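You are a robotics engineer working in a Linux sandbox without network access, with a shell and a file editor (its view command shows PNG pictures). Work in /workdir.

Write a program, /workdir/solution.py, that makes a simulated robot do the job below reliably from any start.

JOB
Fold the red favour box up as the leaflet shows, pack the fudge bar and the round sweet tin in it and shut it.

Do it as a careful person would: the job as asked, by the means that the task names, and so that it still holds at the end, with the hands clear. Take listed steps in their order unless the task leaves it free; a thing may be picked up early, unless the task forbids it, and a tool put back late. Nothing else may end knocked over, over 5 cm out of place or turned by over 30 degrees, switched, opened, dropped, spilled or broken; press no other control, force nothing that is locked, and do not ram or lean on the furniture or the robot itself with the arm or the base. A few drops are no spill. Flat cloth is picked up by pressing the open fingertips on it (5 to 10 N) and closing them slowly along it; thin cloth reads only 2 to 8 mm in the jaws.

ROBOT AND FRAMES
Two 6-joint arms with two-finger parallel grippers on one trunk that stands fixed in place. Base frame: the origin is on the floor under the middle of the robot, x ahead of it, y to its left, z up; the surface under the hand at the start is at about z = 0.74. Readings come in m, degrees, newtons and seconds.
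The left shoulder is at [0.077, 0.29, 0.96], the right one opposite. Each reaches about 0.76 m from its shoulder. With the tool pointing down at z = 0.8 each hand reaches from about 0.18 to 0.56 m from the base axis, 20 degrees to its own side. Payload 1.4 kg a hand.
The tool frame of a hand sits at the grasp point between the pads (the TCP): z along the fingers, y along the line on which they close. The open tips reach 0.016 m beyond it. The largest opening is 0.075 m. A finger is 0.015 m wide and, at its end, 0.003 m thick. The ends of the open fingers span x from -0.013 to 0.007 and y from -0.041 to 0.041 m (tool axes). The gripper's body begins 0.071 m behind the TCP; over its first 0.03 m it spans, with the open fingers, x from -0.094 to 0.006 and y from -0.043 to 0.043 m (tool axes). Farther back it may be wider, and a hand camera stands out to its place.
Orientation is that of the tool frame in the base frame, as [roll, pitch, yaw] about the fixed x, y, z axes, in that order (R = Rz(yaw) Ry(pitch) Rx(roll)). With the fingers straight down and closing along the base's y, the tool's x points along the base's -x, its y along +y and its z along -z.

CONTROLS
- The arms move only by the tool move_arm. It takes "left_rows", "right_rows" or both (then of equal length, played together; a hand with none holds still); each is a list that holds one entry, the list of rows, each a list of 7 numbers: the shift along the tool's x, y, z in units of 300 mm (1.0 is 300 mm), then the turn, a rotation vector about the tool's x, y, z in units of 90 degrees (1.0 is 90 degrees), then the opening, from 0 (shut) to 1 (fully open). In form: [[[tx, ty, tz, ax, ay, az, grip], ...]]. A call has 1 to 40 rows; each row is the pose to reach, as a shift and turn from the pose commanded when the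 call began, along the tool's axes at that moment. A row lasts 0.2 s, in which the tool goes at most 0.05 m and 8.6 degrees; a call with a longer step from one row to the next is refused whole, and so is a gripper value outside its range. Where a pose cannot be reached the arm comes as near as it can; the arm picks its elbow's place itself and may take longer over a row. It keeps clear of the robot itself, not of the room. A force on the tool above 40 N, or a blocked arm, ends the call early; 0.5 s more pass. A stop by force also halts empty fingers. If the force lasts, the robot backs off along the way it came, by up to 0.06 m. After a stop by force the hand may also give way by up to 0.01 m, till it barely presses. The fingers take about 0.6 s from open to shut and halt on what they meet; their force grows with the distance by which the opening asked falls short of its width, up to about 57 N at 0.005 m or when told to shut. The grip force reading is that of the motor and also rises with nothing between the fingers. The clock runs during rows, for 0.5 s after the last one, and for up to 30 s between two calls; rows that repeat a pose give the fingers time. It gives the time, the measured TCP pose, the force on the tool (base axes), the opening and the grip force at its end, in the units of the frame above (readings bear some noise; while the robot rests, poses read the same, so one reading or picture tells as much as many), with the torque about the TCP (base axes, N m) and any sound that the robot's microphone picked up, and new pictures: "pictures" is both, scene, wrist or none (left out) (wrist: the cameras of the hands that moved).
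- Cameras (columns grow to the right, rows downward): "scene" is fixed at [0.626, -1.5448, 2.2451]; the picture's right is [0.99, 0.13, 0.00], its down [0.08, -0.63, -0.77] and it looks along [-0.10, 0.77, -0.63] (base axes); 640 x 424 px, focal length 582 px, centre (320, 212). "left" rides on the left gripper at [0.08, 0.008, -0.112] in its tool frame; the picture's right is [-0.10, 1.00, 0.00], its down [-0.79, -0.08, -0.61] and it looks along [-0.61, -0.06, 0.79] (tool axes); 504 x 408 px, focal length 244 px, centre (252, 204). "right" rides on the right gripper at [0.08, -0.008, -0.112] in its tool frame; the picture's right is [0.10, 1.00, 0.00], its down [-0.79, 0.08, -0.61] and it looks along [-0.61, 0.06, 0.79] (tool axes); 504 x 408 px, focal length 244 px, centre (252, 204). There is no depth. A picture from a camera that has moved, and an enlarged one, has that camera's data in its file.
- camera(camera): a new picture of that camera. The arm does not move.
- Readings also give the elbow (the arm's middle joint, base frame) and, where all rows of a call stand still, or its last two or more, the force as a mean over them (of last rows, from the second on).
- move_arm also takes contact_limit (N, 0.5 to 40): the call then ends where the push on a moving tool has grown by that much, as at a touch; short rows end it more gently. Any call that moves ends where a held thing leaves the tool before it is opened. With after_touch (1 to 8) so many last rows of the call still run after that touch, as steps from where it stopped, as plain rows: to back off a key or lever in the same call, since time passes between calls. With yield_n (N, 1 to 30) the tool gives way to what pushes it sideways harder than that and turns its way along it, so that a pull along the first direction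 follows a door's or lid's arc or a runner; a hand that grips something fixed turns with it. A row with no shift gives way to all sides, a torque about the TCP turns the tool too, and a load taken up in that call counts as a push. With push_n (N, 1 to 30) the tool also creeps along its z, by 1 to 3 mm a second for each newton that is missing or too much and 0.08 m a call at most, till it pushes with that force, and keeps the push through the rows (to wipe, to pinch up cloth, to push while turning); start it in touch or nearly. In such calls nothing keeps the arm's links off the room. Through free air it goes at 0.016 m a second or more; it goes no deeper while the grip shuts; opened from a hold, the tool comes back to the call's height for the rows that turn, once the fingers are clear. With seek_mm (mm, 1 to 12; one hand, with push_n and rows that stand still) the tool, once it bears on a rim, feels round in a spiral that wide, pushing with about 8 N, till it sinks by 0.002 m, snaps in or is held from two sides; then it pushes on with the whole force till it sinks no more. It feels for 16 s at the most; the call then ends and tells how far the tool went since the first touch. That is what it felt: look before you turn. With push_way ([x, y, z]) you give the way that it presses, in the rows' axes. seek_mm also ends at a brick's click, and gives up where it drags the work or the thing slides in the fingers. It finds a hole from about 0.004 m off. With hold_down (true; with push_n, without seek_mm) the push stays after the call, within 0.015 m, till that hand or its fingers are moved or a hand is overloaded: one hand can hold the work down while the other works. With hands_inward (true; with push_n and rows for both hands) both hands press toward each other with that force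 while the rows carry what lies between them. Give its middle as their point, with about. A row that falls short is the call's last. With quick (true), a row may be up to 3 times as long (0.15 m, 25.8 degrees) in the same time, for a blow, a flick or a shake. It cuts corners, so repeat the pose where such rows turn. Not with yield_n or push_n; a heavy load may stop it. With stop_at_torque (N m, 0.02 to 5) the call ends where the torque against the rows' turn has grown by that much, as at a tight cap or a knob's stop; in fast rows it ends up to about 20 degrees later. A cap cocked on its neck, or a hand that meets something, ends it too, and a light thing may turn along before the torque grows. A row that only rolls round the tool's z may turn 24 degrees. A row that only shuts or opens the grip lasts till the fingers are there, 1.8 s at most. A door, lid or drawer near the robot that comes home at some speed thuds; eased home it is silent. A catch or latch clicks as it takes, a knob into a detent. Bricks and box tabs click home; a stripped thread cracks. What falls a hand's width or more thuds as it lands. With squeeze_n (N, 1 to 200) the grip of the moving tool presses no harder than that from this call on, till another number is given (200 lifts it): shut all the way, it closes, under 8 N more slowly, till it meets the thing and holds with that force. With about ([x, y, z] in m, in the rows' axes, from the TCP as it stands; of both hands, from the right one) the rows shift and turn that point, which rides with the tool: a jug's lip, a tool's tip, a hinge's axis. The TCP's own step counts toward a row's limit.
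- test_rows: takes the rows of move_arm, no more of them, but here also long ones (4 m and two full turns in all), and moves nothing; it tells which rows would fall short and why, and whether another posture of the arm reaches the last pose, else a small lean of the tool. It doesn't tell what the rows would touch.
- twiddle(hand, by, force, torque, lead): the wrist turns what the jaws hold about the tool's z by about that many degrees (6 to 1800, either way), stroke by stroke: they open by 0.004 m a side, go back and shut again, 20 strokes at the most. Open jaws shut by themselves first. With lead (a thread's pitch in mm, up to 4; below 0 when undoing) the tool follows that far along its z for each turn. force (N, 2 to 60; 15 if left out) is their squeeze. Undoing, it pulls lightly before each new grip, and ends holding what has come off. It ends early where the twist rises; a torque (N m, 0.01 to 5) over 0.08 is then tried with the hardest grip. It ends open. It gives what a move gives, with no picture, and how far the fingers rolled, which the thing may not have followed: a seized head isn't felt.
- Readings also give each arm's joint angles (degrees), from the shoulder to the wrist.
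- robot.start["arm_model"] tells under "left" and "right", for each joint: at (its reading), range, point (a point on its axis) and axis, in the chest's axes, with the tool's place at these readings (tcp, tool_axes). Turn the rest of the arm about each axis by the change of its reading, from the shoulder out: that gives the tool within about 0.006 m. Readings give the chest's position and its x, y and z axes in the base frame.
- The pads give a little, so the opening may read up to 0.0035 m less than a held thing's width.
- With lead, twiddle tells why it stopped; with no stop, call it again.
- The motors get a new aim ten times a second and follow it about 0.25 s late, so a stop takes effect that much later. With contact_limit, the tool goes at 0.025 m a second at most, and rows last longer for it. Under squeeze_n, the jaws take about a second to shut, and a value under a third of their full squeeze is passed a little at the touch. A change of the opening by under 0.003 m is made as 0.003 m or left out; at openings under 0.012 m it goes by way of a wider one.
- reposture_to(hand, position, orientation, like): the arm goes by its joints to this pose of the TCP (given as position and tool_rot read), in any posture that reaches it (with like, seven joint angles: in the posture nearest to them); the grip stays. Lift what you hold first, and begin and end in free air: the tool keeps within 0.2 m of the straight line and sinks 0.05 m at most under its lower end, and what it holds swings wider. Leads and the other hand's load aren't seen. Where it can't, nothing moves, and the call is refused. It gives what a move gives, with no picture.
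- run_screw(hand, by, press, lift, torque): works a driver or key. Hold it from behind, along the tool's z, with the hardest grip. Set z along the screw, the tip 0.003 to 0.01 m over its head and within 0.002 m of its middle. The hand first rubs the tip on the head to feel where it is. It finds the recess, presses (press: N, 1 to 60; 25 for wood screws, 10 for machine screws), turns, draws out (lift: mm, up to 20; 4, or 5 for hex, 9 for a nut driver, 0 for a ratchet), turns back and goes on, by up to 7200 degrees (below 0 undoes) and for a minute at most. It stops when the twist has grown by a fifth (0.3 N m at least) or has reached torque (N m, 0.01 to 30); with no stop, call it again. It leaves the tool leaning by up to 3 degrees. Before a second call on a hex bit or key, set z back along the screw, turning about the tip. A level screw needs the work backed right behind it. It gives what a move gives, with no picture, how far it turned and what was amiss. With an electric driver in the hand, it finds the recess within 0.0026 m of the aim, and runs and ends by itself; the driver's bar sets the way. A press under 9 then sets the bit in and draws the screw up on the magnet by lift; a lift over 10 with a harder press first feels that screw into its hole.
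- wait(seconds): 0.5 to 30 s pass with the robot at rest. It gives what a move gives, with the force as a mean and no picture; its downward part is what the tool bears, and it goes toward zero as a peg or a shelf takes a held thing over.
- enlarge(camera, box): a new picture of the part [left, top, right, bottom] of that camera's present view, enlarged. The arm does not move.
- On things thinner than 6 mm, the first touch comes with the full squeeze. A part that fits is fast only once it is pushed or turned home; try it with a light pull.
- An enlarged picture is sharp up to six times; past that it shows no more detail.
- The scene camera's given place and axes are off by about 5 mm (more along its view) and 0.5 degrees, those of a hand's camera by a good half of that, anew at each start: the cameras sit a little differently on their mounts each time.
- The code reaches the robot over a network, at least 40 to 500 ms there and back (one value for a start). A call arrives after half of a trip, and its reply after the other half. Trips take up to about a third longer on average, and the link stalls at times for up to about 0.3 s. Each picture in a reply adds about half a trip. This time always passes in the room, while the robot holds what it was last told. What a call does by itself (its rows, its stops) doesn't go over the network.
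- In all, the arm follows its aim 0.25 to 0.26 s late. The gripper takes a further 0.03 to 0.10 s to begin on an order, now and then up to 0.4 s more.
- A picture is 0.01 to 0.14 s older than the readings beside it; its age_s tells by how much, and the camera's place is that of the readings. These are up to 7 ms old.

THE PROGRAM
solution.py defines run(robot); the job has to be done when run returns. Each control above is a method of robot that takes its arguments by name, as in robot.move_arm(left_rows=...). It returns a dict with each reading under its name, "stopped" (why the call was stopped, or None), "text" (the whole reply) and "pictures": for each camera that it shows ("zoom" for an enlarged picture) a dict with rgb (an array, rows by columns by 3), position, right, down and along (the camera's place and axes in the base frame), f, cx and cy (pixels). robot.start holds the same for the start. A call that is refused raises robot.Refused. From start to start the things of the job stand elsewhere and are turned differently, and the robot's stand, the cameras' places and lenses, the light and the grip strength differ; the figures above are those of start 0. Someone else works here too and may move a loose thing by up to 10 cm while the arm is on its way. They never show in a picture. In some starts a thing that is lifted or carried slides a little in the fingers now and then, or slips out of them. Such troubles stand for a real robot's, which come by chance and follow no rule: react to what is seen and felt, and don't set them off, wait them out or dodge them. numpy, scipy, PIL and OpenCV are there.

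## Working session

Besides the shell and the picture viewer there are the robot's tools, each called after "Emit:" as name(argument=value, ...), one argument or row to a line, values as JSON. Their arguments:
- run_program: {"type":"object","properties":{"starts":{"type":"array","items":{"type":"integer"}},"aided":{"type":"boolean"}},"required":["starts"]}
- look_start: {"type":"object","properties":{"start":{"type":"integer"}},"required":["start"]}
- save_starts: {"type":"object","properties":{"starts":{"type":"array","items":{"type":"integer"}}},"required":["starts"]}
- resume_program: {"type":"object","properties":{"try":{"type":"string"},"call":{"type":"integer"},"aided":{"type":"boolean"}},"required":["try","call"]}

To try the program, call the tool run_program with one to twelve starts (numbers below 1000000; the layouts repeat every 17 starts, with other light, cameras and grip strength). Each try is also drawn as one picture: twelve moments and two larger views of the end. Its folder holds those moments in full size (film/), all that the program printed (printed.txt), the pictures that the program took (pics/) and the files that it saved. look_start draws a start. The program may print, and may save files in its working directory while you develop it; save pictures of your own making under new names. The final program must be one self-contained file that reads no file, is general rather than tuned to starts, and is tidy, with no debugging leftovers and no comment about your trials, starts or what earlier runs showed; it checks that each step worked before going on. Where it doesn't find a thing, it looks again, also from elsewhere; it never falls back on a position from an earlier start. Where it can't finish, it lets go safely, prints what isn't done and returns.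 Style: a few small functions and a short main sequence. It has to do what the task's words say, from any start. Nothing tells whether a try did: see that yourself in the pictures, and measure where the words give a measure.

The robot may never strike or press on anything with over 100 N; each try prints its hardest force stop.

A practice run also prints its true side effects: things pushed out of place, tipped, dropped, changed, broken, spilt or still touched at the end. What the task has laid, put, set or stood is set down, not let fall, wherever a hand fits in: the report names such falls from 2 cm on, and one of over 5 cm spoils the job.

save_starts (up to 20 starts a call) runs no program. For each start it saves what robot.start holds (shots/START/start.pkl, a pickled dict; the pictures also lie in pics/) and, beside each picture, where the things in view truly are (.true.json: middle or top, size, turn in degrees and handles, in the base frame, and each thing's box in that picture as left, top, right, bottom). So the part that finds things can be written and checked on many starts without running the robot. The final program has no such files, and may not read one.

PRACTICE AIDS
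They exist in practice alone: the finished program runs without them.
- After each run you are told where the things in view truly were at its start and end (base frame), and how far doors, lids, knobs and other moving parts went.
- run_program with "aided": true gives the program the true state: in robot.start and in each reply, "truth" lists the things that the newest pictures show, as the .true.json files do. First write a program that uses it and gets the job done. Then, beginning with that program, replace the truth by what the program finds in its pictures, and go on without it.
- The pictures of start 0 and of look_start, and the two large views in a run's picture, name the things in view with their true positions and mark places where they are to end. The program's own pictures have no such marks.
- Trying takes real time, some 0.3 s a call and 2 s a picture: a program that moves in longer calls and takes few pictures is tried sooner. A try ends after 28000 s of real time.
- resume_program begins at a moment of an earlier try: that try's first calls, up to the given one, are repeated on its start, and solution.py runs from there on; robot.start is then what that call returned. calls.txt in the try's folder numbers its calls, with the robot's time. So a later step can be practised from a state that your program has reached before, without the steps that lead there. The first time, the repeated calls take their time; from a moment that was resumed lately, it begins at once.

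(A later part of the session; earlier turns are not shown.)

```bash
cd /workdir/dev; ls; wc -l src/*.py; cat src/a_geom.py
```

```text
base.py
dbg.py
dry.py
ed.py
exp.py
go.py
harness.py
last.sh
lay.py
map.py
mapshow.py
old
rect.py
sim.py
src
t.py
util.py
v1.py
  227 src/a_geom.py
  267 src/b_vision.py
  249 src/c_motion.py
    7 src/d_room.py
  133 src/e_rig.py
  149 src/f_handling.py
  271 src/g_folding.py
 1303 total
"""Fold the red favour box as its leaflet shows, pack the fudge and the tin, and shut it.

Lengths are in metres and angles in degrees. Poses are 4 x 4 matrices. The box frame lies in the
middle of the floor panel, with x to the box's right, y toward the lid and z up.
"""
import re
from typing import NamedTuple

import cv2
import numpy as np
from numpy.linalg import inv, norm
from scipy import ndimage
from scipy.spatial.distance import cdist
from scipy.spatial.transform import Rotation

TABLE = 0.74
CARD = 0.0028
TIP = 0.016
JAWS = 0.075
X, Y, Z = np.eye(3)
RANDOM = np.random.default_rng(0)


class Failed(Exception):
    """A step did not work."""


# ---------------------------------------------------------------- poses

def sin(angle):
    return np.sin(np.radians(angle))


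def cos(angle):
    return np.cos(np.radians(angle))


def bearing(y, x):
    return np.degrees(np.arctan2(y, x))


def mm(*lengths):
    return np.array(lengths) / 1000


def unit(v):
    return v / (norm(v, axis=-1, keepdims=True) + 1e-12)


def pose(place=(0, 0, 0), turn=(0, 0, 0)):
    """The pose, or array of poses, with this place and this rotation vector."""
    T = np.zeros((*np.broadcast(place, turn).shape[:-1], 4, 4)) + np.eye(4)
    if np.any(turn):
        T[..., :3, :3] = Rotation.from_rotvec(np.radians(turn)).as_matrix()
    T[..., :3, 3] = place
    return T


def spin(axis, angle):
    """The pose, or array of poses, that turns about this axis."""
    K = np.zeros((4, 4))
    K[:3, :3] = [(0, -axis[2], axis[1]), (axis[2], 0, -axis[0]), (-axis[1], axis[0], 0)]
    return np.eye(4) + np.multiply.outer(sin(angle), K) + np.multiply.outer(1 - cos(angle), K @ K)


def on_table(x, y, yaw):
    """The box's pose, or an array of poses, with its floor on the table."""
    return pose(np.stack([x, y, 0 * x + TABLE + CARD / 2], -1)) @ spin(Z, yaw)


def turn_of(T):
    return Rotation.from_matrix(T[:3, :3]).as_rotvec(degrees=True)


def apply(T, points):
    """Carry a point, or an array of points, by a pose or by each of an array of poses."""
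    shift = T[..., :3, 3] if np.ndim(points) == 1 else T[..., None, :3, 3]
    return np.asarray(points) @ np.swapaxes(T[..., :3, :3], -1, -2) + shift


def blend(A, B, share):
    T = A @ pose(turn=share * turn_of(inv(A) @ B))
    T[:3, 3] += share * (B - A)[:3, 3]
    return T


def hand_at(place, along, camera, point=(0, 0, TIP)):
    """The tool pose that has `point` at `place`, the fingers `along` and the camera on that side."""
    z = unit(np.array(along, float))
    y = unit(np.cross(z, camera))
    T = np.eye(4)
    T[:3, :3] = np.stack([np.cross(y, z), y, z], 1)
    T[:3, 3] = place - T[:3, :3] @ point
    return T


# ---------------------------------------------------------------- the arms' geometry

LINK_SHIFTS = [pose((x, 0, z)) for x, z in ((0, 0), (0.02, 0), (0, 0.264), (-0.06, 0.245), (0, 0.074), (0, 0))]
LINK_AXES = np.array([Z, Y, Y, Y, X, Z])
WRIST = np.array([-0.044, 0, -0.1663])
MASSES = np.array([0, 1.47, 0.98, 0.47, 0.4, 0.7])
CENTRES = np.array([(0, 0, 0), (0, 0, 0.132), (-0.054, 0, 0.122), (0.05, 0, 0.06), (0, 0, 0), (0, 0, 0.07)])
LOWEST = np.array([-140, -85, 20, -87, -87, -117])
HIGHEST = np.array([140, 115, 173, 87, 87, 117])
FOOT = {"left": np.array([0.06, 0.3, 0.96]), "right": np.array([0.06, -0.3, 0.96])}


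def link_poses(hand, joints):
    """The poses of the six joints and of the tool."""
    poses = [pose(FOOT[hand])]
    for shift, axis, angle in zip(LINK_SHIFTS, LINK_AXES, np.moveaxis(joints, -1, 0)):
        poses.append(poses[-1] @ shift @ spin(axis, angle))
    return np.stack(poses[1:] + [poses[-1] @ pose(-WRIST)], -3)


def joint_torques(links, point, force):
    """What a force on this point does about each joint."""
    axes = (links[..., :6, :3, :3] @ LINK_AXES[..., None])[..., 0]
    return (np.cross(point[..., None, :] - links[..., :6, :3, 3], force) * axes).sum(-1)


def joints_for(hand, T):
    """The joint angles that put the tool at T; out of reach the arm is left stretched."""
    x, y, z = np.moveaxis(apply(T, WRIST) - FOOT[hand], -1, 0)
    swing = bearing(y, x)
    R = spin(Z, -swing) @ T
    pitch = (bearing(R[..., 0, 2], R[..., 2, 2]) + 30) % 360 - 30
    lean, roll = bearing(-R[..., 1, 2], np.hypot(R[..., 1, 0], R[..., 1, 1])), bearing(R[..., 1, 0], R[..., 1, 1])
    out, up = np.hypot(x, y) - 0.02 - 0.074 * sin(pitch), z - 0.074 * cos(pitch)
    upper, fore = 0.264, np.hypot(0.06, 0.245)
    bend = np.degrees(np.arccos(np.clip((out**2 + up**2 - upper**2 - fore**2) / (2 * upper * fore), -1, 1)))
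    shoulder = bearing(out, up) - bearing(fore * sin(bend), upper + fore * cos(bend))
    elbow = bend + bearing(0.06, 0.245)
    return np.stack([swing, shoulder, elbow, pitch - shoulder - elbow, lean, roll], -1)


def true_links(hand, joints, errors):
    """Where the links are at these motor angles, given the errors of the foot, the joints and their sag."""
    links = link_poses(hand, joints)
    centres = (links[..., :6, :3, :3] @ CENTRES[..., None])[..., 0] + links[..., :6, :3, 3]
    load = MASSES @ np.tril(joint_torques(links[..., None, :, :, :], centres, -9.81 * Z))
    links = link_poses(hand, joints + errors[..., 6:12] + errors[..., 12:18] * load)
    return pose(FOOT[hand] + errors[..., :3], errors[..., 3:6])[..., None, :, :] @ pose(-FOOT[hand]) @ links


def hull_balls():
    """Balls that cover an arm: the link of each, how it moves with the jaws, its centre and its radius."""
    rods = [(1, 0, (0, 0, 150, 42), (0, 0, 264, 42)), (2, 0, (-60, 0, 40, 38), (-60, 0, 245, 38)),
            (3, 0, (-45, 0, 10, 34), (-60, 0, 74, 34)), (4, 0, (0, 0, -10, 33), (0, 0, 55, 33)),
            (6, 0, (0, 0, -112, 13), (60, 0, -112, 13)), (6, 0, (85, -4, -120, 26), (85, 4, -120, 26))]
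    rods += [(6, 0, (x, -29, -86, 16), (x, 29, -86, 16)) for x in (-8, -44, -80)]
    finger = [((3.5, 1, 9, 2.3), (3, 3, -10, 3.3)), ((-7, 1, 10, 2.3), (-25, 3, -10, 3.3)),
              ((2, 4, -16, 4), (-3, 10, -45, 9)), ((-30, 4, -16, 4), (-55, 10, -47, 9)),
              ((-9, 3, -10, 3.3), (-28, 10, -45, 9)), ((-4, 10, -60, 10), (-85, 10, -60, 10))]
    rods += [(6, side, *np.multiply(ends, (1, side, 1, 1))) for side in (1, -1) for ends in finger]
    balls = np.array([(link, side, *ball / 1000) for link, side, a, b in rods
                      for ball in np.linspace(a, b, 2 + int(1.1 * norm(np.subtract(a, b)) / (a[3] + b[3])))])
    return balls[:, 0].astype(int), balls[:, 1], balls[:, 2:5], balls[:, 5]


BALL_LINK, BALL_SIDE, BALL_CENTRE, BALL_RADIUS = hull_balls()
BALL_BERTH = np.where(BALL_LINK < 4, 0.024, 0.009)
BALL_MARGIN = np.where(BALL_SIDE, 0.2 * norm(BALL_CENTRE - TIP * Z, axis=1) - 0.001, 0.02).clip(max=0.02)


def hull(links, width):
    links = links[..., BALL_LINK, :3, :]
    return (links[..., :3] @ (BALL_CENTRE + np.outer(BALL_SIDE * width / 2, Y))[..., None])[..., 0] + links[..., 3]


# ---------------------------------------------------------------- the box's geometry

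class Panel(NamedTuple):
    parent: str
    hinge: np.ndarray
    outline: np.ndarray


def cut_panel(parent, at, outward, outline):
    """A panel of the flat blank (mm). Its hinge frame has x along the crease and y out over the panel."""
    y = np.array([*outward, 0.0])
    hinge = pose(mm(*at, 0))
    hinge[:3, :2] = np.stack([np.cross(y, Z), y], 1)
    corners = cv2.convexHull(np.float32(outline))[:, 0] / 1000
    return Panel(parent, hinge, np.c_[corners, np.zeros(len(corners))])


def cut_blank():
    def across(*half):
        return [(side * x, y) for x, y in half for side in (1, -1)]

    panels = {
        "floor": cut_panel(None, (0, 0), (0, 1), across((108.2, -66.5), (108.2, 66.5))),
        "front wall": cut_panel("floor", (0, -66.5), (0, -1), across((106.3, -66.5), (106.3, -131.4))),
        "back wall": cut_panel("floor", (0, 66.5), (0, 1), across((106.3, 66.5), (106.3, 131.4))),
        "lid": cut_panel("back wall", (0, 131.4), (0, 1), across((97.3, 131.4), (97.3, 260.7))),
        "tuck flap": cut_panel("lid", (0, 260.7), (0, 1), across(
            (92.5, 260.7), (92.5, 298), (89.6, 309), (81.5, 317), (70.5, 320))),
    }
    ear = [(105, 70), (163.5, 70), (167.4, 74), (167.4, 113), (142.6, 126.7), (105, 129.2)]
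    wing = [(97, 134.5), (107, 136.2), (115, 140), (124, 146.6), (136, 160.2), (153, 188.6), (153, 235), (97, 254.6)]
    for side, sign in (("right", 1), ("left", -1)):
        for name, parent, at, outline in (
                ("front ear", "front wall", (105, -66.5), [(x, -y) for x, y in ear]),
                ("back ear", "back wall", (105, 66.5), ear),
                ("outer wall", "floor", (108.2, 0), [(108.2, 68), (173.3, 68), (173.3, -68), (108.2, -68)]),
                ("wall top", f"{side} outer wall", (173.3, 0), [(173.3, 63.7), (180.2, 63.7), (180.2, -63.7), (173.3, -63.7)]),
                ("inner wall", f"{side} wall top", (180.2, 0), [(180.2, 63.7), (243.5, 60.6), (243.5, -60.6), (180.2, -63.7)]),
                ("lid wing", "lid", (97, 131.4), wing)):
            panels[f"{side} {name}"] = cut_panel(parent, (sign * at[0], at[1]), (sign, 0), np.array(outline) * (sign, 1))
    return panels


PANELS = cut_blank()
CREASES = list(PANELS)[1:]


def panel_poses(floor, angles):
    """For each panel, the pose that carries it from the flat blank to where it is."""
    poses = {"floor": floor}
    for name, angle in zip(CREASES, angles):
        parent, hinge, _ = PANELS[name]
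        poses[name] = poses[parent] @ hinge @ spin(X, angle) @ inv(hinge)
    return poses
```

```bash
cd /workdir/dev; cat src/c_motion.py src/d_room.py
```

```text
# ---------------------------------------------------------------- moving the arms

STIFFNESS = np.array([400, 400, 400, 22, 15, 15])
SLACK = np.array([0.05, 0.25, 0.2, 0.5, 0.55, 0.5])
BEAM = np.array([(-0.2, -0.49, 0.82), (0.15, 0.49, 0.93)])
JOINT_MARGIN = np.array([20, 20, 20, 20, 35, 15])
IMPOSSIBLE = 1e4
ATTITUDES = np.array([spin(Z, side) @ spin(Y, 180 - tilt) @ spin(Z, roll + side) for tilt in range(0, 100, 12)
                      for side in np.arange(0, 360, 360 / max(1, round(30 * sin(tilt)))) for roll in range(0, 360, 20)])


class Step(NamedTuple):
    """A pose for the tool, or several to choose from, with the force that a point of the tool is to exert there."""

    pose: np.ndarray
    jaws: float = 0
    force: np.ndarray = np.zeros(3)
    point: np.ndarray = TIP * Z
    panels: dict = None
    touching: bool = False
    holding: bool = False


def tips_at(place, attitudes=ATTITUDES):
    """Tool poses that have the fingertips' middle at this place."""
    return pose(place) @ attitudes @ pose(-TIP * Z)


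def closing_along(axis, tolerance=0):
    """The attitudes in which the jaws close along this axis."""
    if tolerance:
        return ATTITUDES[abs(ATTITUDES[:, :3, 1] @ axis) > cos(tolerance)]
    along = np.cross(axis, Z + 0.01 * X)
    return np.concatenate([hand_at((0, 0, 0), along, np.cross(way, along), (0, 0, 0)) @ spin(Y, np.arange(0, 360, 4))
                           for way in (axis, -axis)])


def distance_to_panel(name, T, points):
    points = apply(inv(T), points)
    return np.hypot(beside(name, points).clip(0), points[:, 2]) - CARD / 2


class Arm:
    """One arm. It takes true tool poses and allows for its errors, its joints' friction and their softness."""

    def __init__(self, rig, hand):
        self.rig, self.hand = rig, hand
        self.side = 1 if hand == "right" else -1
        self.jaws, self.has_box = self.width, False
        self.restart()

    def restart(self):
        self.command, self.aim = self.reading(), self.joints
        self.slack, self.preload = np.zeros(6), np.zeros(6)

    def synchronise(self):
        """Tell the robot the present pose outright, so that rows count from a known command."""
        self.rig.call("reposture_to", hand=self.hand, position=self.reading()[:3, 3].tolist(),
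                      orientation=list(self.rig.readings[self.hand + "_tool_rot"]))
        self.restart()

    def reading(self):
        readings = self.rig.readings
        turn = Rotation.from_euler("xyz", readings[self.hand + "_tool_rot"], degrees=True)
        return pose(readings[self.hand + "_position"], turn.as_rotvec(degrees=True))

    @property
    def other(self):
        return self.rig.right if self is self.rig.left else self.rig.left

    @property
    def width(self):
        return self.rig.readings[self.hand + "_gripper_width"]

    @property
    def joints(self):
        return joints_for(self.hand, self.reading())

    def links(self, joints):
        return self.rig.tracker.links(self.hand, joints)

    @property
    def tool(self):
        return self.links(self.joints)[-1]

    @property
    def goal(self):
        return self.links(self.aim)[-1]

    def solve(self, T):
        """The motor angles at which the tool is truly at T."""
        joints = joints_for(self.hand, T)
        for _ in range(4):
            offset = inv(self.links(joints)[..., -1, :, :]) @ link_poses(self.hand, joints)[..., -1, :, :]
            joints = joints_for(self.hand, T @ offset)
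        return joints

    def move(self, *steps, pace=0.02, **options):
        """Go through these steps in straight lines."""
        rows, before = [], self.goal
        for step in steps:
            start, end = self.solve(np.array([before, step.pose]))
            preload = np.degrees(joint_torques(link_poses(self.hand, end), apply(step.pose, step.point), step.force) / STIFFNESS)
            way = max(norm((step.pose - before)[:3, 3]), 0.003 * abs(end - start).max())
            for share in np.linspace(0, 1, 2 + int(way / pace))[1:]:
                rows.append((self.solve(blend(before, step.pose, share)), self.preload + share * (preload - self.preload),
                             self.jaws + share * (step.jaws - self.jaws)))
            before, self.preload, self.jaws = step.pose, preload, step.jaws
        self.follow(rows, **options)

    def trim(self):
        """Make up for what the joints fell short of their aim."""
        miss = self.aim - self.joints
        self.preload = self.preload + miss
        self.slack = np.clip(self.slack + 2 * miss, -SLACK, SLACK)
        self.follow([(self.aim, self.preload, self.jaws)])

    def follow(self, rows, **options):
        """Run rows of joint angles, joint preload and jaw width."""
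        steps = [(self.command, 0)]
        for joints, preload, width in rows:
            self.slack, self.aim = np.clip(self.slack + 4 * (joints - self.aim), -SLACK, SLACK), joints
            A, B = steps[-1][0], link_poses(self.hand, np.clip(joints + self.slack + preload, LOWEST, HIGHEST))[-1]
            parts = 1 + int(max(norm((B - A)[:3, 3]) / 0.048, norm(turn_of(inv(A) @ B)) / 8.3))
            steps += [(blend(A, B, (i + 1) / parts), width) for i in range(parts)]
        del steps[0]
        while steps:
            rows = [np.r_[D[:3, 3] / 0.3, turn_of(D) / 90, np.clip(width / JAWS, 0, 1)].tolist()
                    for T, width in steps[:40] for D in [inv(self.command) @ T]]
            reply = self.rig.call("move_arm", **{self.hand + "_rows": [rows]}, **options)
            lost = re.search(r"row (\d+).*left the tool", reply["text"])
            if lost:
                self.command, steps = self.reading(), steps[min(int(lost[1]), len(steps) - 1):]
            elif reply["stopped"] or "approached as far" in reply["text"]:
                self.restart()
                raise Failed(f"the {self.hand} hand was stopped on its way")
            else:
                self.command, steps = steps[len(rows) - 1][0], steps[len(rows):]

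    def gaps(self, links, width, panels):
        """How far each ball of this arm is from the card, and from the other arm, the robot's beam and the room."""
        big = BALL_RADIUS > 0.005
        others = hull(self.other.links(self.other.joints), self.other.width)[big]
        balls = hull(links, width).reshape(-1, 3)
        card = [distance_to_panel(name, T, balls) for name, T in (panels or self.rig.panels()).items()]
        hard = [(cdist(balls, others) - (BALL_RADIUS + BALL_BERTH)[big]).min(1) - np.resize(BALL_BERTH, len(balls)),
                norm(balls - balls.clip(*BEAM), axis=1), self.rig.room.gap(balls)]
        return np.reshape([np.min(card, 0), np.min(hard, 0)], (2, -1, len(BALL_RADIUS))) - BALL_RADIUS

    def strain(self, step):
        """The joint angles for each pose of a step, and its costs: in the joints, near card and near hard things."""
        poses = (pose(-0.003 * unit(step.force) * (not step.holding)) @ step.pose).reshape(-1, 4, 4)
        joints = joints_for(self.hand, poses)
        links = link_poses(self.hand, joints)
        give = np.degrees(joint_torques(links, apply(poses, step.point), step.force) / STIFFNESS)
        motors = joints + give - self.rig.tracker.state[ERRORS[self.hand]][6:12]
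        play = (np.minimum(motors - LOWEST, HIGHEST - motors) / JOINT_MARGIN).min(1)
        costs = np.zeros((3, len(joints)))
        costs[0] = np.where(play > 0, 60 * (1 - play).clip(0)**4 + (give**2).sum(1) / 30, IMPOSSIBLE)
        gaps = self.gaps(links[play > 0], max(step.jaws, CARD), step.panels)
        gaps[0] += step.touching * abs(BALL_SIDE) * BALL_MARGIN
        costs[1:, play > 0] = [[30], [300]] * ((BALL_MARGIN - gaps) / (BALL_MARGIN + 0.002)).max(2).clip(0)**4
        costs[1, play > 0] += 200 * (gaps[0].min(1) < -0.002)
        return joints, costs

    def plan(self, *steps):
        """These steps with one pose of each, chosen so that the arm is at ease all the way and turns little."""
        total, before, trail = np.zeros(1), self.aim[None], []
        for step in steps:
            joints, costs = self.strain(step)
            good = np.flatnonzero(costs.sum(0) < IMPOSSIBLE)
            turn = cdist(joints[good], before, "sqeuclidean") / (25 if trail else 150)**2
            ways = total + turn + turn**2 / 2
            if step.holding and trail:
                ways[good[:, None] != trail[-1][1]] = np.inf
            total, before = ways.min(1) + costs.sum(0)[good], joints[good]
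            if not (total < IMPOSSIBLE).any():
                raise Failed(f"the {self.hand} hand cannot reach its work")
            trail.append((step, good, ways.argmin(1)))
        best, chosen = total.argmin(), []
        for step, good, source in reversed(trail):
            chosen.insert(0, step._replace(pose=step.pose.reshape(-1, 4, 4)[good[best]]))
            best = source[best]
        return chosen

    def clearance(self, joints, width):
        """How far each ball is from anything, at each of these motor angles."""
        return self.gaps(self.links(joints), width, None).min(0)

    def sweep_of(self, joints, turns):
        """How far the fastest part of the arm goes for these turns of its joints."""
        a, b = (hull(link_poses(self.hand, joints + share * turns), 0) for share in (0, 0.01))
        return 100 * norm(b - a, axis=-1).max(-1)

    def line(self, a, b, spacing):
        return np.linspace(a, b, 2 + int(self.sweep_of((a + b) / 2, b - a) / spacing))[1:]

    def escape(self, joints, width):
        """Small steps that lead from these motor angles away from everything near."""
        way, turn = [joints], np.zeros(6)
        while len(way) < 16:
            turns = turn + RANDOM.normal(0, (0.3, 0.5, 0.7, 1.2, 1.2, 2), (80, 6))
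            turns *= 0.008 / self.sweep_of(way[-1], turns)[:, None]
            options = np.r_[way[-1:], np.clip(way[-1] + turns, LOWEST, HIGHEST)]
            room = self.clearance(options, width)
            best = np.exp(-room / 0.006).sum(1).argmin()
            if best == 0 or room[0].min() > 0.03:
                break
            turn = options[best] - way[-1]
            way.append(options[best])
        return way

    def route(self, a, b, width):
        """A short way through free air between two sets of motor angles."""
        least = min(0.025, self.clearance(np.array([a, b]), width).min() - 0.003)

        def near(joints):
            shift = RANDOM.normal((0, 0, 0.06), 0.07)
            return np.clip(joints_for(self.hand, pose(shift) @ link_poses(self.hand, joints)[-1]), LOWEST, HIGHEST)

        def through(stops, spacing):
            return np.concatenate([self.line(*ends, spacing) for ends in zip([a, *stops], [*stops, b])])

        for count in (1, 60, 600):
            ways = [[]] + [[near(a + RANDOM.random(6) * (b - a))] for _ in range(count)]
            ways += [[near(a), near(b)] for _ in range(count)]
            for stops in sorted(ways[:1] if count == 1 else ways, key=lambda stops: len(through(stops, 0.02))):
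                if all(self.clearance(through(stops, spacing), width).min() > least for spacing in (0.08, 0.015)):
                    return through(stops, 0.04)
        raise Failed(f"there is no free way for the {self.hand} hand")

    def travel(self, step):
        """Go to a step's pose through free air."""
        end = self.solve(step.pose)
        if (end < LOWEST - 1).any() or (end > HIGHEST + 1).any():
            raise Failed(f"the {self.hand} hand cannot reach its place")
        leave, arrive = self.escape(self.aim, self.jaws), self.escape(end, step.jaws)
        way = [(joints, self.jaws) for joints in leave[::-2][::-1]]
        way += [(joints, step.jaws) for joints in [*self.route(leave[-1], arrive[-1], step.jaws), *arrive[::-2], end]]
        self.jaws, self.preload = step.jaws, np.zeros(6)
        self.follow([(joints, self.preload, width) for joints, width in way])

    def begin(self, *steps):
        """Plan these steps, travel to the first and return the others."""
        first, *others = self.plan(*steps)
        self.travel(first)
        return others


# ---------------------------------------------------------------- seeing the table and the goods

class Room:
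    def gap(self, points):
        return points[:, 2] - TABLE
```

```bash
cd /workdir/dev; cat src/e_rig.py src/f_handling.py
```

```text
# ---------------------------------------------------------------- the robot as a whole

SCENE_SIZE = np.array([640, 424])
SIGHT = np.array([0, -sin(15), cos(15)])


def camera_of(picture):
    axes = Rotation.from_matrix(np.stack([picture["right"], picture["down"], picture["along"]], 1))
    return pose(picture["position"], axes.as_rotvec(degrees=True))


def slot(crease):
    return ANGLES.start + CREASES.index(crease)


class Rig:
    """The robot with its two arms and what it knows of the box and the room."""

    def __init__(self, robot):
        self.robot, self.readings, self.clicks = robot, dict(robot.start), 0
        self.left, self.right = self.arms = Arm(self, "left"), Arm(self, "right")
        mounts = {camera: camera_of(picture) for camera, picture in robot.start["pictures"].items()}
        self.tracker = Tracker(mounts | {arm.hand: inv(arm.reading()) @ mounts[arm.hand] for arm in self.arms})
        self.known, self.bent = dict.fromkeys(CREASES, 0), set()
        self.room, self.scene_focal = Room(), robot.start["pictures"]["scene"]["f"]

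    def call(self, control, **arguments):
        reply = getattr(self.robot, control)(**arguments)
        self.readings.update(reply)
        self.clicks += str(reply.get("heard")).count("click")
        return reply

    @property
    def box(self):
        return on_table(*self.tracker.state[[0, 1, 5]])

    def angle(self, crease):
        return self.tracker.state[slot(crease)]

    def panels(self, angles=None, moved=np.eye(4)):
        """The poses of the panels as they are, or as they would be with some creases at other angles."""
        return panel_poses(moved @ self.box, [(angles or {}).get(crease, self.angle(crease)) for crease in CREASES])

    def hinge(self, crease):
        """The crease's frame: x along it, y over the unfolded panel, z the way that it folds."""
        return self.panels()[PANELS[crease].parent] @ PANELS[crease].hinge

    def expect_box(self, T):
        self.tracker.state[[0, 1, 5]] = *T[:2, 3], turn_of(T)[2]

    def expect(self, angles):
        """Note that these creases are being bent and should come to rest near these angles."""
        for crease, angle in angles.items():
            self.known.pop(crease, None)
            self.bent.add(crease)
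            self.tracker.state[slot(crease)] = angle

    def view(self, camera, span=0.32):
        if camera == "scene":
            x, y, z = apply(inv(self.tracker.mounts[camera]) @ self.box, (0, 0.05, 0.06))
            corners = np.array([(x - span, y - 0.75 * span), (x + span, y + 0.75 * span)]) * self.scene_focal / z
            window = (corners + SCENE_SIZE / 2).clip(0, SCENE_SIZE)
            picture = self.call("enlarge", camera=camera, box=window.astype(int).ravel().tolist())["pictures"]["zoom"]
        else:
            picture = self.call("camera", camera=camera)["pictures"][camera]
        view = View(camera, picture, {arm.hand: (arm.joints, arm.width) for arm in self.arms})
        self.tracker.hide_robot(view)
        return view

    def look(self, views=None, ranges=((0.015, 5), (0.14, 45))):
        """Find the box and the angles of its creases anew."""
        views, tracker = views or [self.view(camera) for camera in ("scene", "left", "right")], self.tracker
        tracker.reset([0, 1, 5], (0.015, 0.015, 4))
        tracker.reset([2, 3, 4], (0.0004, 0.2, 0.15), (TABLE + CARD / 2, 0, 0))
        for crease in CREASES:
            tracker.reset([slot(crease)], 1 if crease in self.known else 5, self.known.get(crease))
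        for arm in self.arms:
            tracker.reset(JITTER[arm.hand], JITTER_SPREAD * (6 if arm.has_box or norm(arm.preload) > 2 else 1), 0)
        for far, turn in ranges:
            guess = tracker.search(views, tracker.state, far, turn)
            for crease in sorted(self.bent, key=slot):
                guess = tracker.scan(views, guess, crease)
            state, doubt, due, found = tracker.fit(views, guess, (30, 20, 12, 6, 3, 3)[2 * (far < 0.2):])
            if found.sum() > 0.5 * due.sum() + 20:
                tracker.state, tracker.doubt, self.bent = state, doubt, set()
                return views
        raise Failed("the box is not to be seen")


def watch(arm, place, target, roll=None):
    """Take the open hand to this place, with its camera on the target and, if given, its wrist at this roll."""
    poses = tips_at(place)
    sights = unit(apply(inv(poses @ arm.rig.tracker.mounts[arm.hand]), target))
    fit = sights @ SIGHT > cos(15)
    if roll is not None:
        fit &= abs(joints_for(arm.hand, poses)[:, 5] - roll) < 15
    arm.begin(Step(poses[fit], JAWS))


def stand_by(arm):
    """Take the hand out of the other's way, to where it sees the box."""
    box = arm.rig.box
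    watch(arm, (0.3, box[1, 3] - 0.04 - 0.24 * arm.side, 0.98), apply(box, (0, 0.02, 0.04)))


def approach(arm, *steps):
    """Plan these steps, go to the first, look again, and return them all as they now lie."""
    rig, before = arm.rig, arm.rig.box
    steps = arm.plan(*steps)
    arm.travel(steps[0])
    rig.look()
    if norm(apply(rig.box, PANELS["floor"].outline) - apply(before, PANELS["floor"].outline), axis=1).max() > 0.012:
        raise Failed("the box has moved")
    return [step._replace(pose=rig.box @ inv(before) @ step.pose) for step in steps]


def find_blank(rig):
    """Find the flat box, and learn each arm's errors from several views of it."""
    for arm in rig.arms:
        arm.synchronise()
    rig.expect_box(on_table(0.35, 0, 0))
    rig.look([rig.view(camera, 0.7) for camera in ("scene", "left", "right")], [(0.35, 180)])
    for arm in rig.arms:
        stand_by(arm)
    for arm in (rig.right, rig.left):
        for roll in (-55, 0, 55):
            middle = apply(rig.box, 0.04 * Y)
            place = middle + 0.13 * spin(Z, -roll)[:3, :3] @ unit((FOOT[arm.hand] - middle) * (1, 1, 0))
            watch(arm, np.maximum(place, (0.27, -1, TABLE + 0.14)), middle, roll)
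            rig.look()
        stand_by(arm)


# ---------------------------------------------------------------- handling card

def rest_after(angle):
    """Where a crease comes to rest once it has been bent this far."""
    return 0.6 * (angle - 22)


def resistance(rig, crease, angle):
    """The torque that it takes to hold a crease at this angle."""
    corners = apply(inv(PANELS[crease].hinge), PANELS[crease].outline)
    length = np.ptp(corners[abs(corners[:, 1]) < 1e-4, 0])
    return 4.5 * length * np.radians(np.clip(angle - rig.angle(crease) + 4, 0, 20))


def pushing(rig, panel, at, angles=None, push=0, off=0):
    """The shut fingertips on, or `off` mm from, a panel's outer face, at this place of the flat blank (mm)."""
    panels = rig.panels(angles)
    return Step(tips_at(apply(panels[panel], mm(*at, -1.4 - off))), force=push * panels[panel][:3, 2], panels=panels)


def clamping(rig, panel, at, angles=None, jaws=0, back=0):
    """The jaws round a panel, with the tips at this place of the flat blank (mm) or drawn back from it."""
    panels = rig.panels(angles)
    poses = panels[panel] @ tips_at(mm(*at, 0), closing_along(Z)) @ pose(-back * Z)
    return Step(poses, jaws, panels=panels, touching=True, holding=True)


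def one_finger(place, toward, jaws, force, panels, tolerance=0):
    """One fingertip of the open jaws at this place and the other one in this direction."""
    attitudes = closing_along(toward, tolerance)
    poses = tips_at(place, attitudes) @ pose(np.outer(np.sign(attitudes[:, :3, 1] @ toward) * jaws / 2, Y))
    return Step(poses, jaws, force, panels=panels, touching=not tolerance)


def require(rig, crease, least):
    if rig.angle(crease) < least:
        raise Failed(f"the {crease} is not folded far enough")


def settle(arm):
    """The front wall lies between the pads: move the box and the wall to match."""
    rig = arm.rig
    if not 0.001 < arm.width < 0.005:
        raise Failed(f"the {arm.hand} hand has not got the front wall")
    hinge = rig.hinge("front wall")
    tool = inv(hinge) @ arm.tool
    normal, along = tool[:3, 1] * np.sign(tool[1, 1]), tool[0, 3] * X
    shift = pose(along + (tool[:3, 3] - along) @ normal / normal[1] * Y, bearing(-normal[0], normal[1]) * Z)
    if "front wall" not in rig.known:
        rig.expect_box(hinge @ shift @ pose(-along) @ inv(hinge) @ rig.box)
        rig.tracker.state[slot("front wall")] = 90 + np.degrees(np.arcsin(normal[2]))
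    arm.preload, arm.aim, arm.has_box = arm.preload + arm.aim - arm.joints, arm.joints, True


def bend_front(arm, *stops):
    """Turn the held front wall to each of these angles, pressing down with the force given for it."""
    rig, hinge = arm.rig, arm.rig.hinge("front wall")
    grasp = inv(hinge @ spin(X, rig.angle("front wall"))) @ arm.goal
    arm.move(*(Step(hinge @ spin(X, angle) @ grasp, force=-down * Z) for angle, down in stops))
    rig.tracker.state[slot("front wall")] = stops[-1][0]


def let_go(arm):
    """Open the jaws and draw the hand back along its fingers."""
    if arm.has_box:
        tool, arm.has_box = arm.tool, False
        arm.move(Step(tool), Step(tool, 0.04), Step(tool @ pose(-0.055 * Z), 0.04))


def hold(arm, angle=82):
    """Have this hand alone hold the box by its own end of the front wall, and that wall, if still free, at this angle."""
    rig = arm.rig
    if not arm.has_box:
        let_go(arm.other)
        stand_by(arm.other)
        rig.look()
        grip = clamping(rig, "front wall", (55 * arm.side, -98), jaws=0.04)
        cameras = bearing(*(grip.pose[:, :3, 0] @ grip.panels["front wall"][:3, :2] * (arm.side, 1)).T)
        grip = grip._replace(pose=grip.pose[abs(cameras - 62) < 7])
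        above, grip = approach(arm, grip._replace(pose=grip.pose @ pose(-0.06 * Z)), grip)
        arm.move(above, grip, Step(grip.pose))
        settle(arm)
    bend_front(arm, (rig.known.get("front wall", angle), 12))


def carry(arm, place):
    """Slide the held box to this pose."""
    rig = arm.rig
    for _ in range(3):
        miss = inv(rig.box) @ place
        if norm(miss[:3, 3]) < 0.012 and norm(turn_of(miss)) < 4:
            return
        grasp = inv(rig.box) @ arm.goal
        arm.move(*(Step(blend(rig.box, place, share) @ grasp) for share in (0, 0.33, 0.67, 1)), pace=0.015)
        rig.expect_box(place)
        settle(arm)
        bend_front(arm, (rig.angle("front wall"), 12))
        rig.look()
    raise Failed("the box does not follow the hand")


def sweep(arm, crease, at, far):
    """Fold a panel over to this angle with the shut fingertips, and let it spring back."""
    rig, start, rest = arm.rig, arm.rig.angle(crease), rest_after(far)
    lever = apply(inv(PANELS[crease].hinge), mm(*at, 0))[1]
    steps = [pushing(rig, crease, at, {crease: angle}, resistance(rig, crease, angle) / lever)
             for angle in np.linspace(start, far, 2 + int((far - start) / 22))]
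    steps += [pushing(rig, crease, at, {crease: (far + rest) / 2}, off=3), pushing(rig, crease, at, {crease: rest}, off=10)]
    steps = approach(arm, pushing(rig, crease, at, off=15), *steps)
    rig.expect({crease: rest})
    arm.move(*steps)
    rig.look()


def twist(arm, crease, at, far):
    """Take a panel in the jaws and turn it about its crease to this angle, which spares the panel that bears it."""
    rig, rest = arm.rig, rest_after(far) + 4
    angles = [*np.linspace(rig.angle(crease), far, 6), (far + rest) / 2, rest]
    steps = [clamping(rig, crease, at, jaws=0.04, back=back) for back in (0.05, 0)]
    steps += [clamping(rig, crease, at, {crease: angle}) for angle in angles]
    steps += [clamping(rig, crease, at, {crease: rest}, 0.03, back) for back in (0, 0.055)]
    steps = approach(arm, *steps)
    arm.move(*steps[:3])
    if not 0.001 < arm.width < 0.005:
        arm.move(*steps[1::-1])
        raise Failed(f"the {arm.hand} hand has not got the {crease}")
    rig.expect({crease: rest})
    arm.move(*steps[3:])
    rig.look()


def slip_under(arm, steps):
    """Make these steps while the other hand tips this side of the box off the table."""
    holder, level = arm.other, arm.other.goal
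    edge, tilt = (0.245, 9) if arm.rig.angle(f"{holder.hand} outer wall") < 20 else (0.108, 13)
    pivot = arm.rig.box @ pose(holder.side * edge * X)
    holder.move(Step(pose(0.002 * Z) @ pivot @ spin(Y, holder.side * tilt) @ inv(pivot) @ level))
    arm.move(*steps, pace=0.012)
    holder.move(Step(level), Step(level, 0, -12 * Z))


def pin(arm, at, *states):
    """Press the floor down at this place (mm), keeping clear of the panels in each of these states."""
    poses = tips_at(apply(arm.rig.box, mm(*at, 1.4)))
    steps = [Step(poses, 0, -10 * Z, panels=arm.rig.panels(angles), holding=True) for angles in states]
    down = arm.begin(Step(pose(0.035 * Z) @ poses), *steps)[0].pose
    arm.move(Step(down), Step(down, 0, -25 * Z))
```

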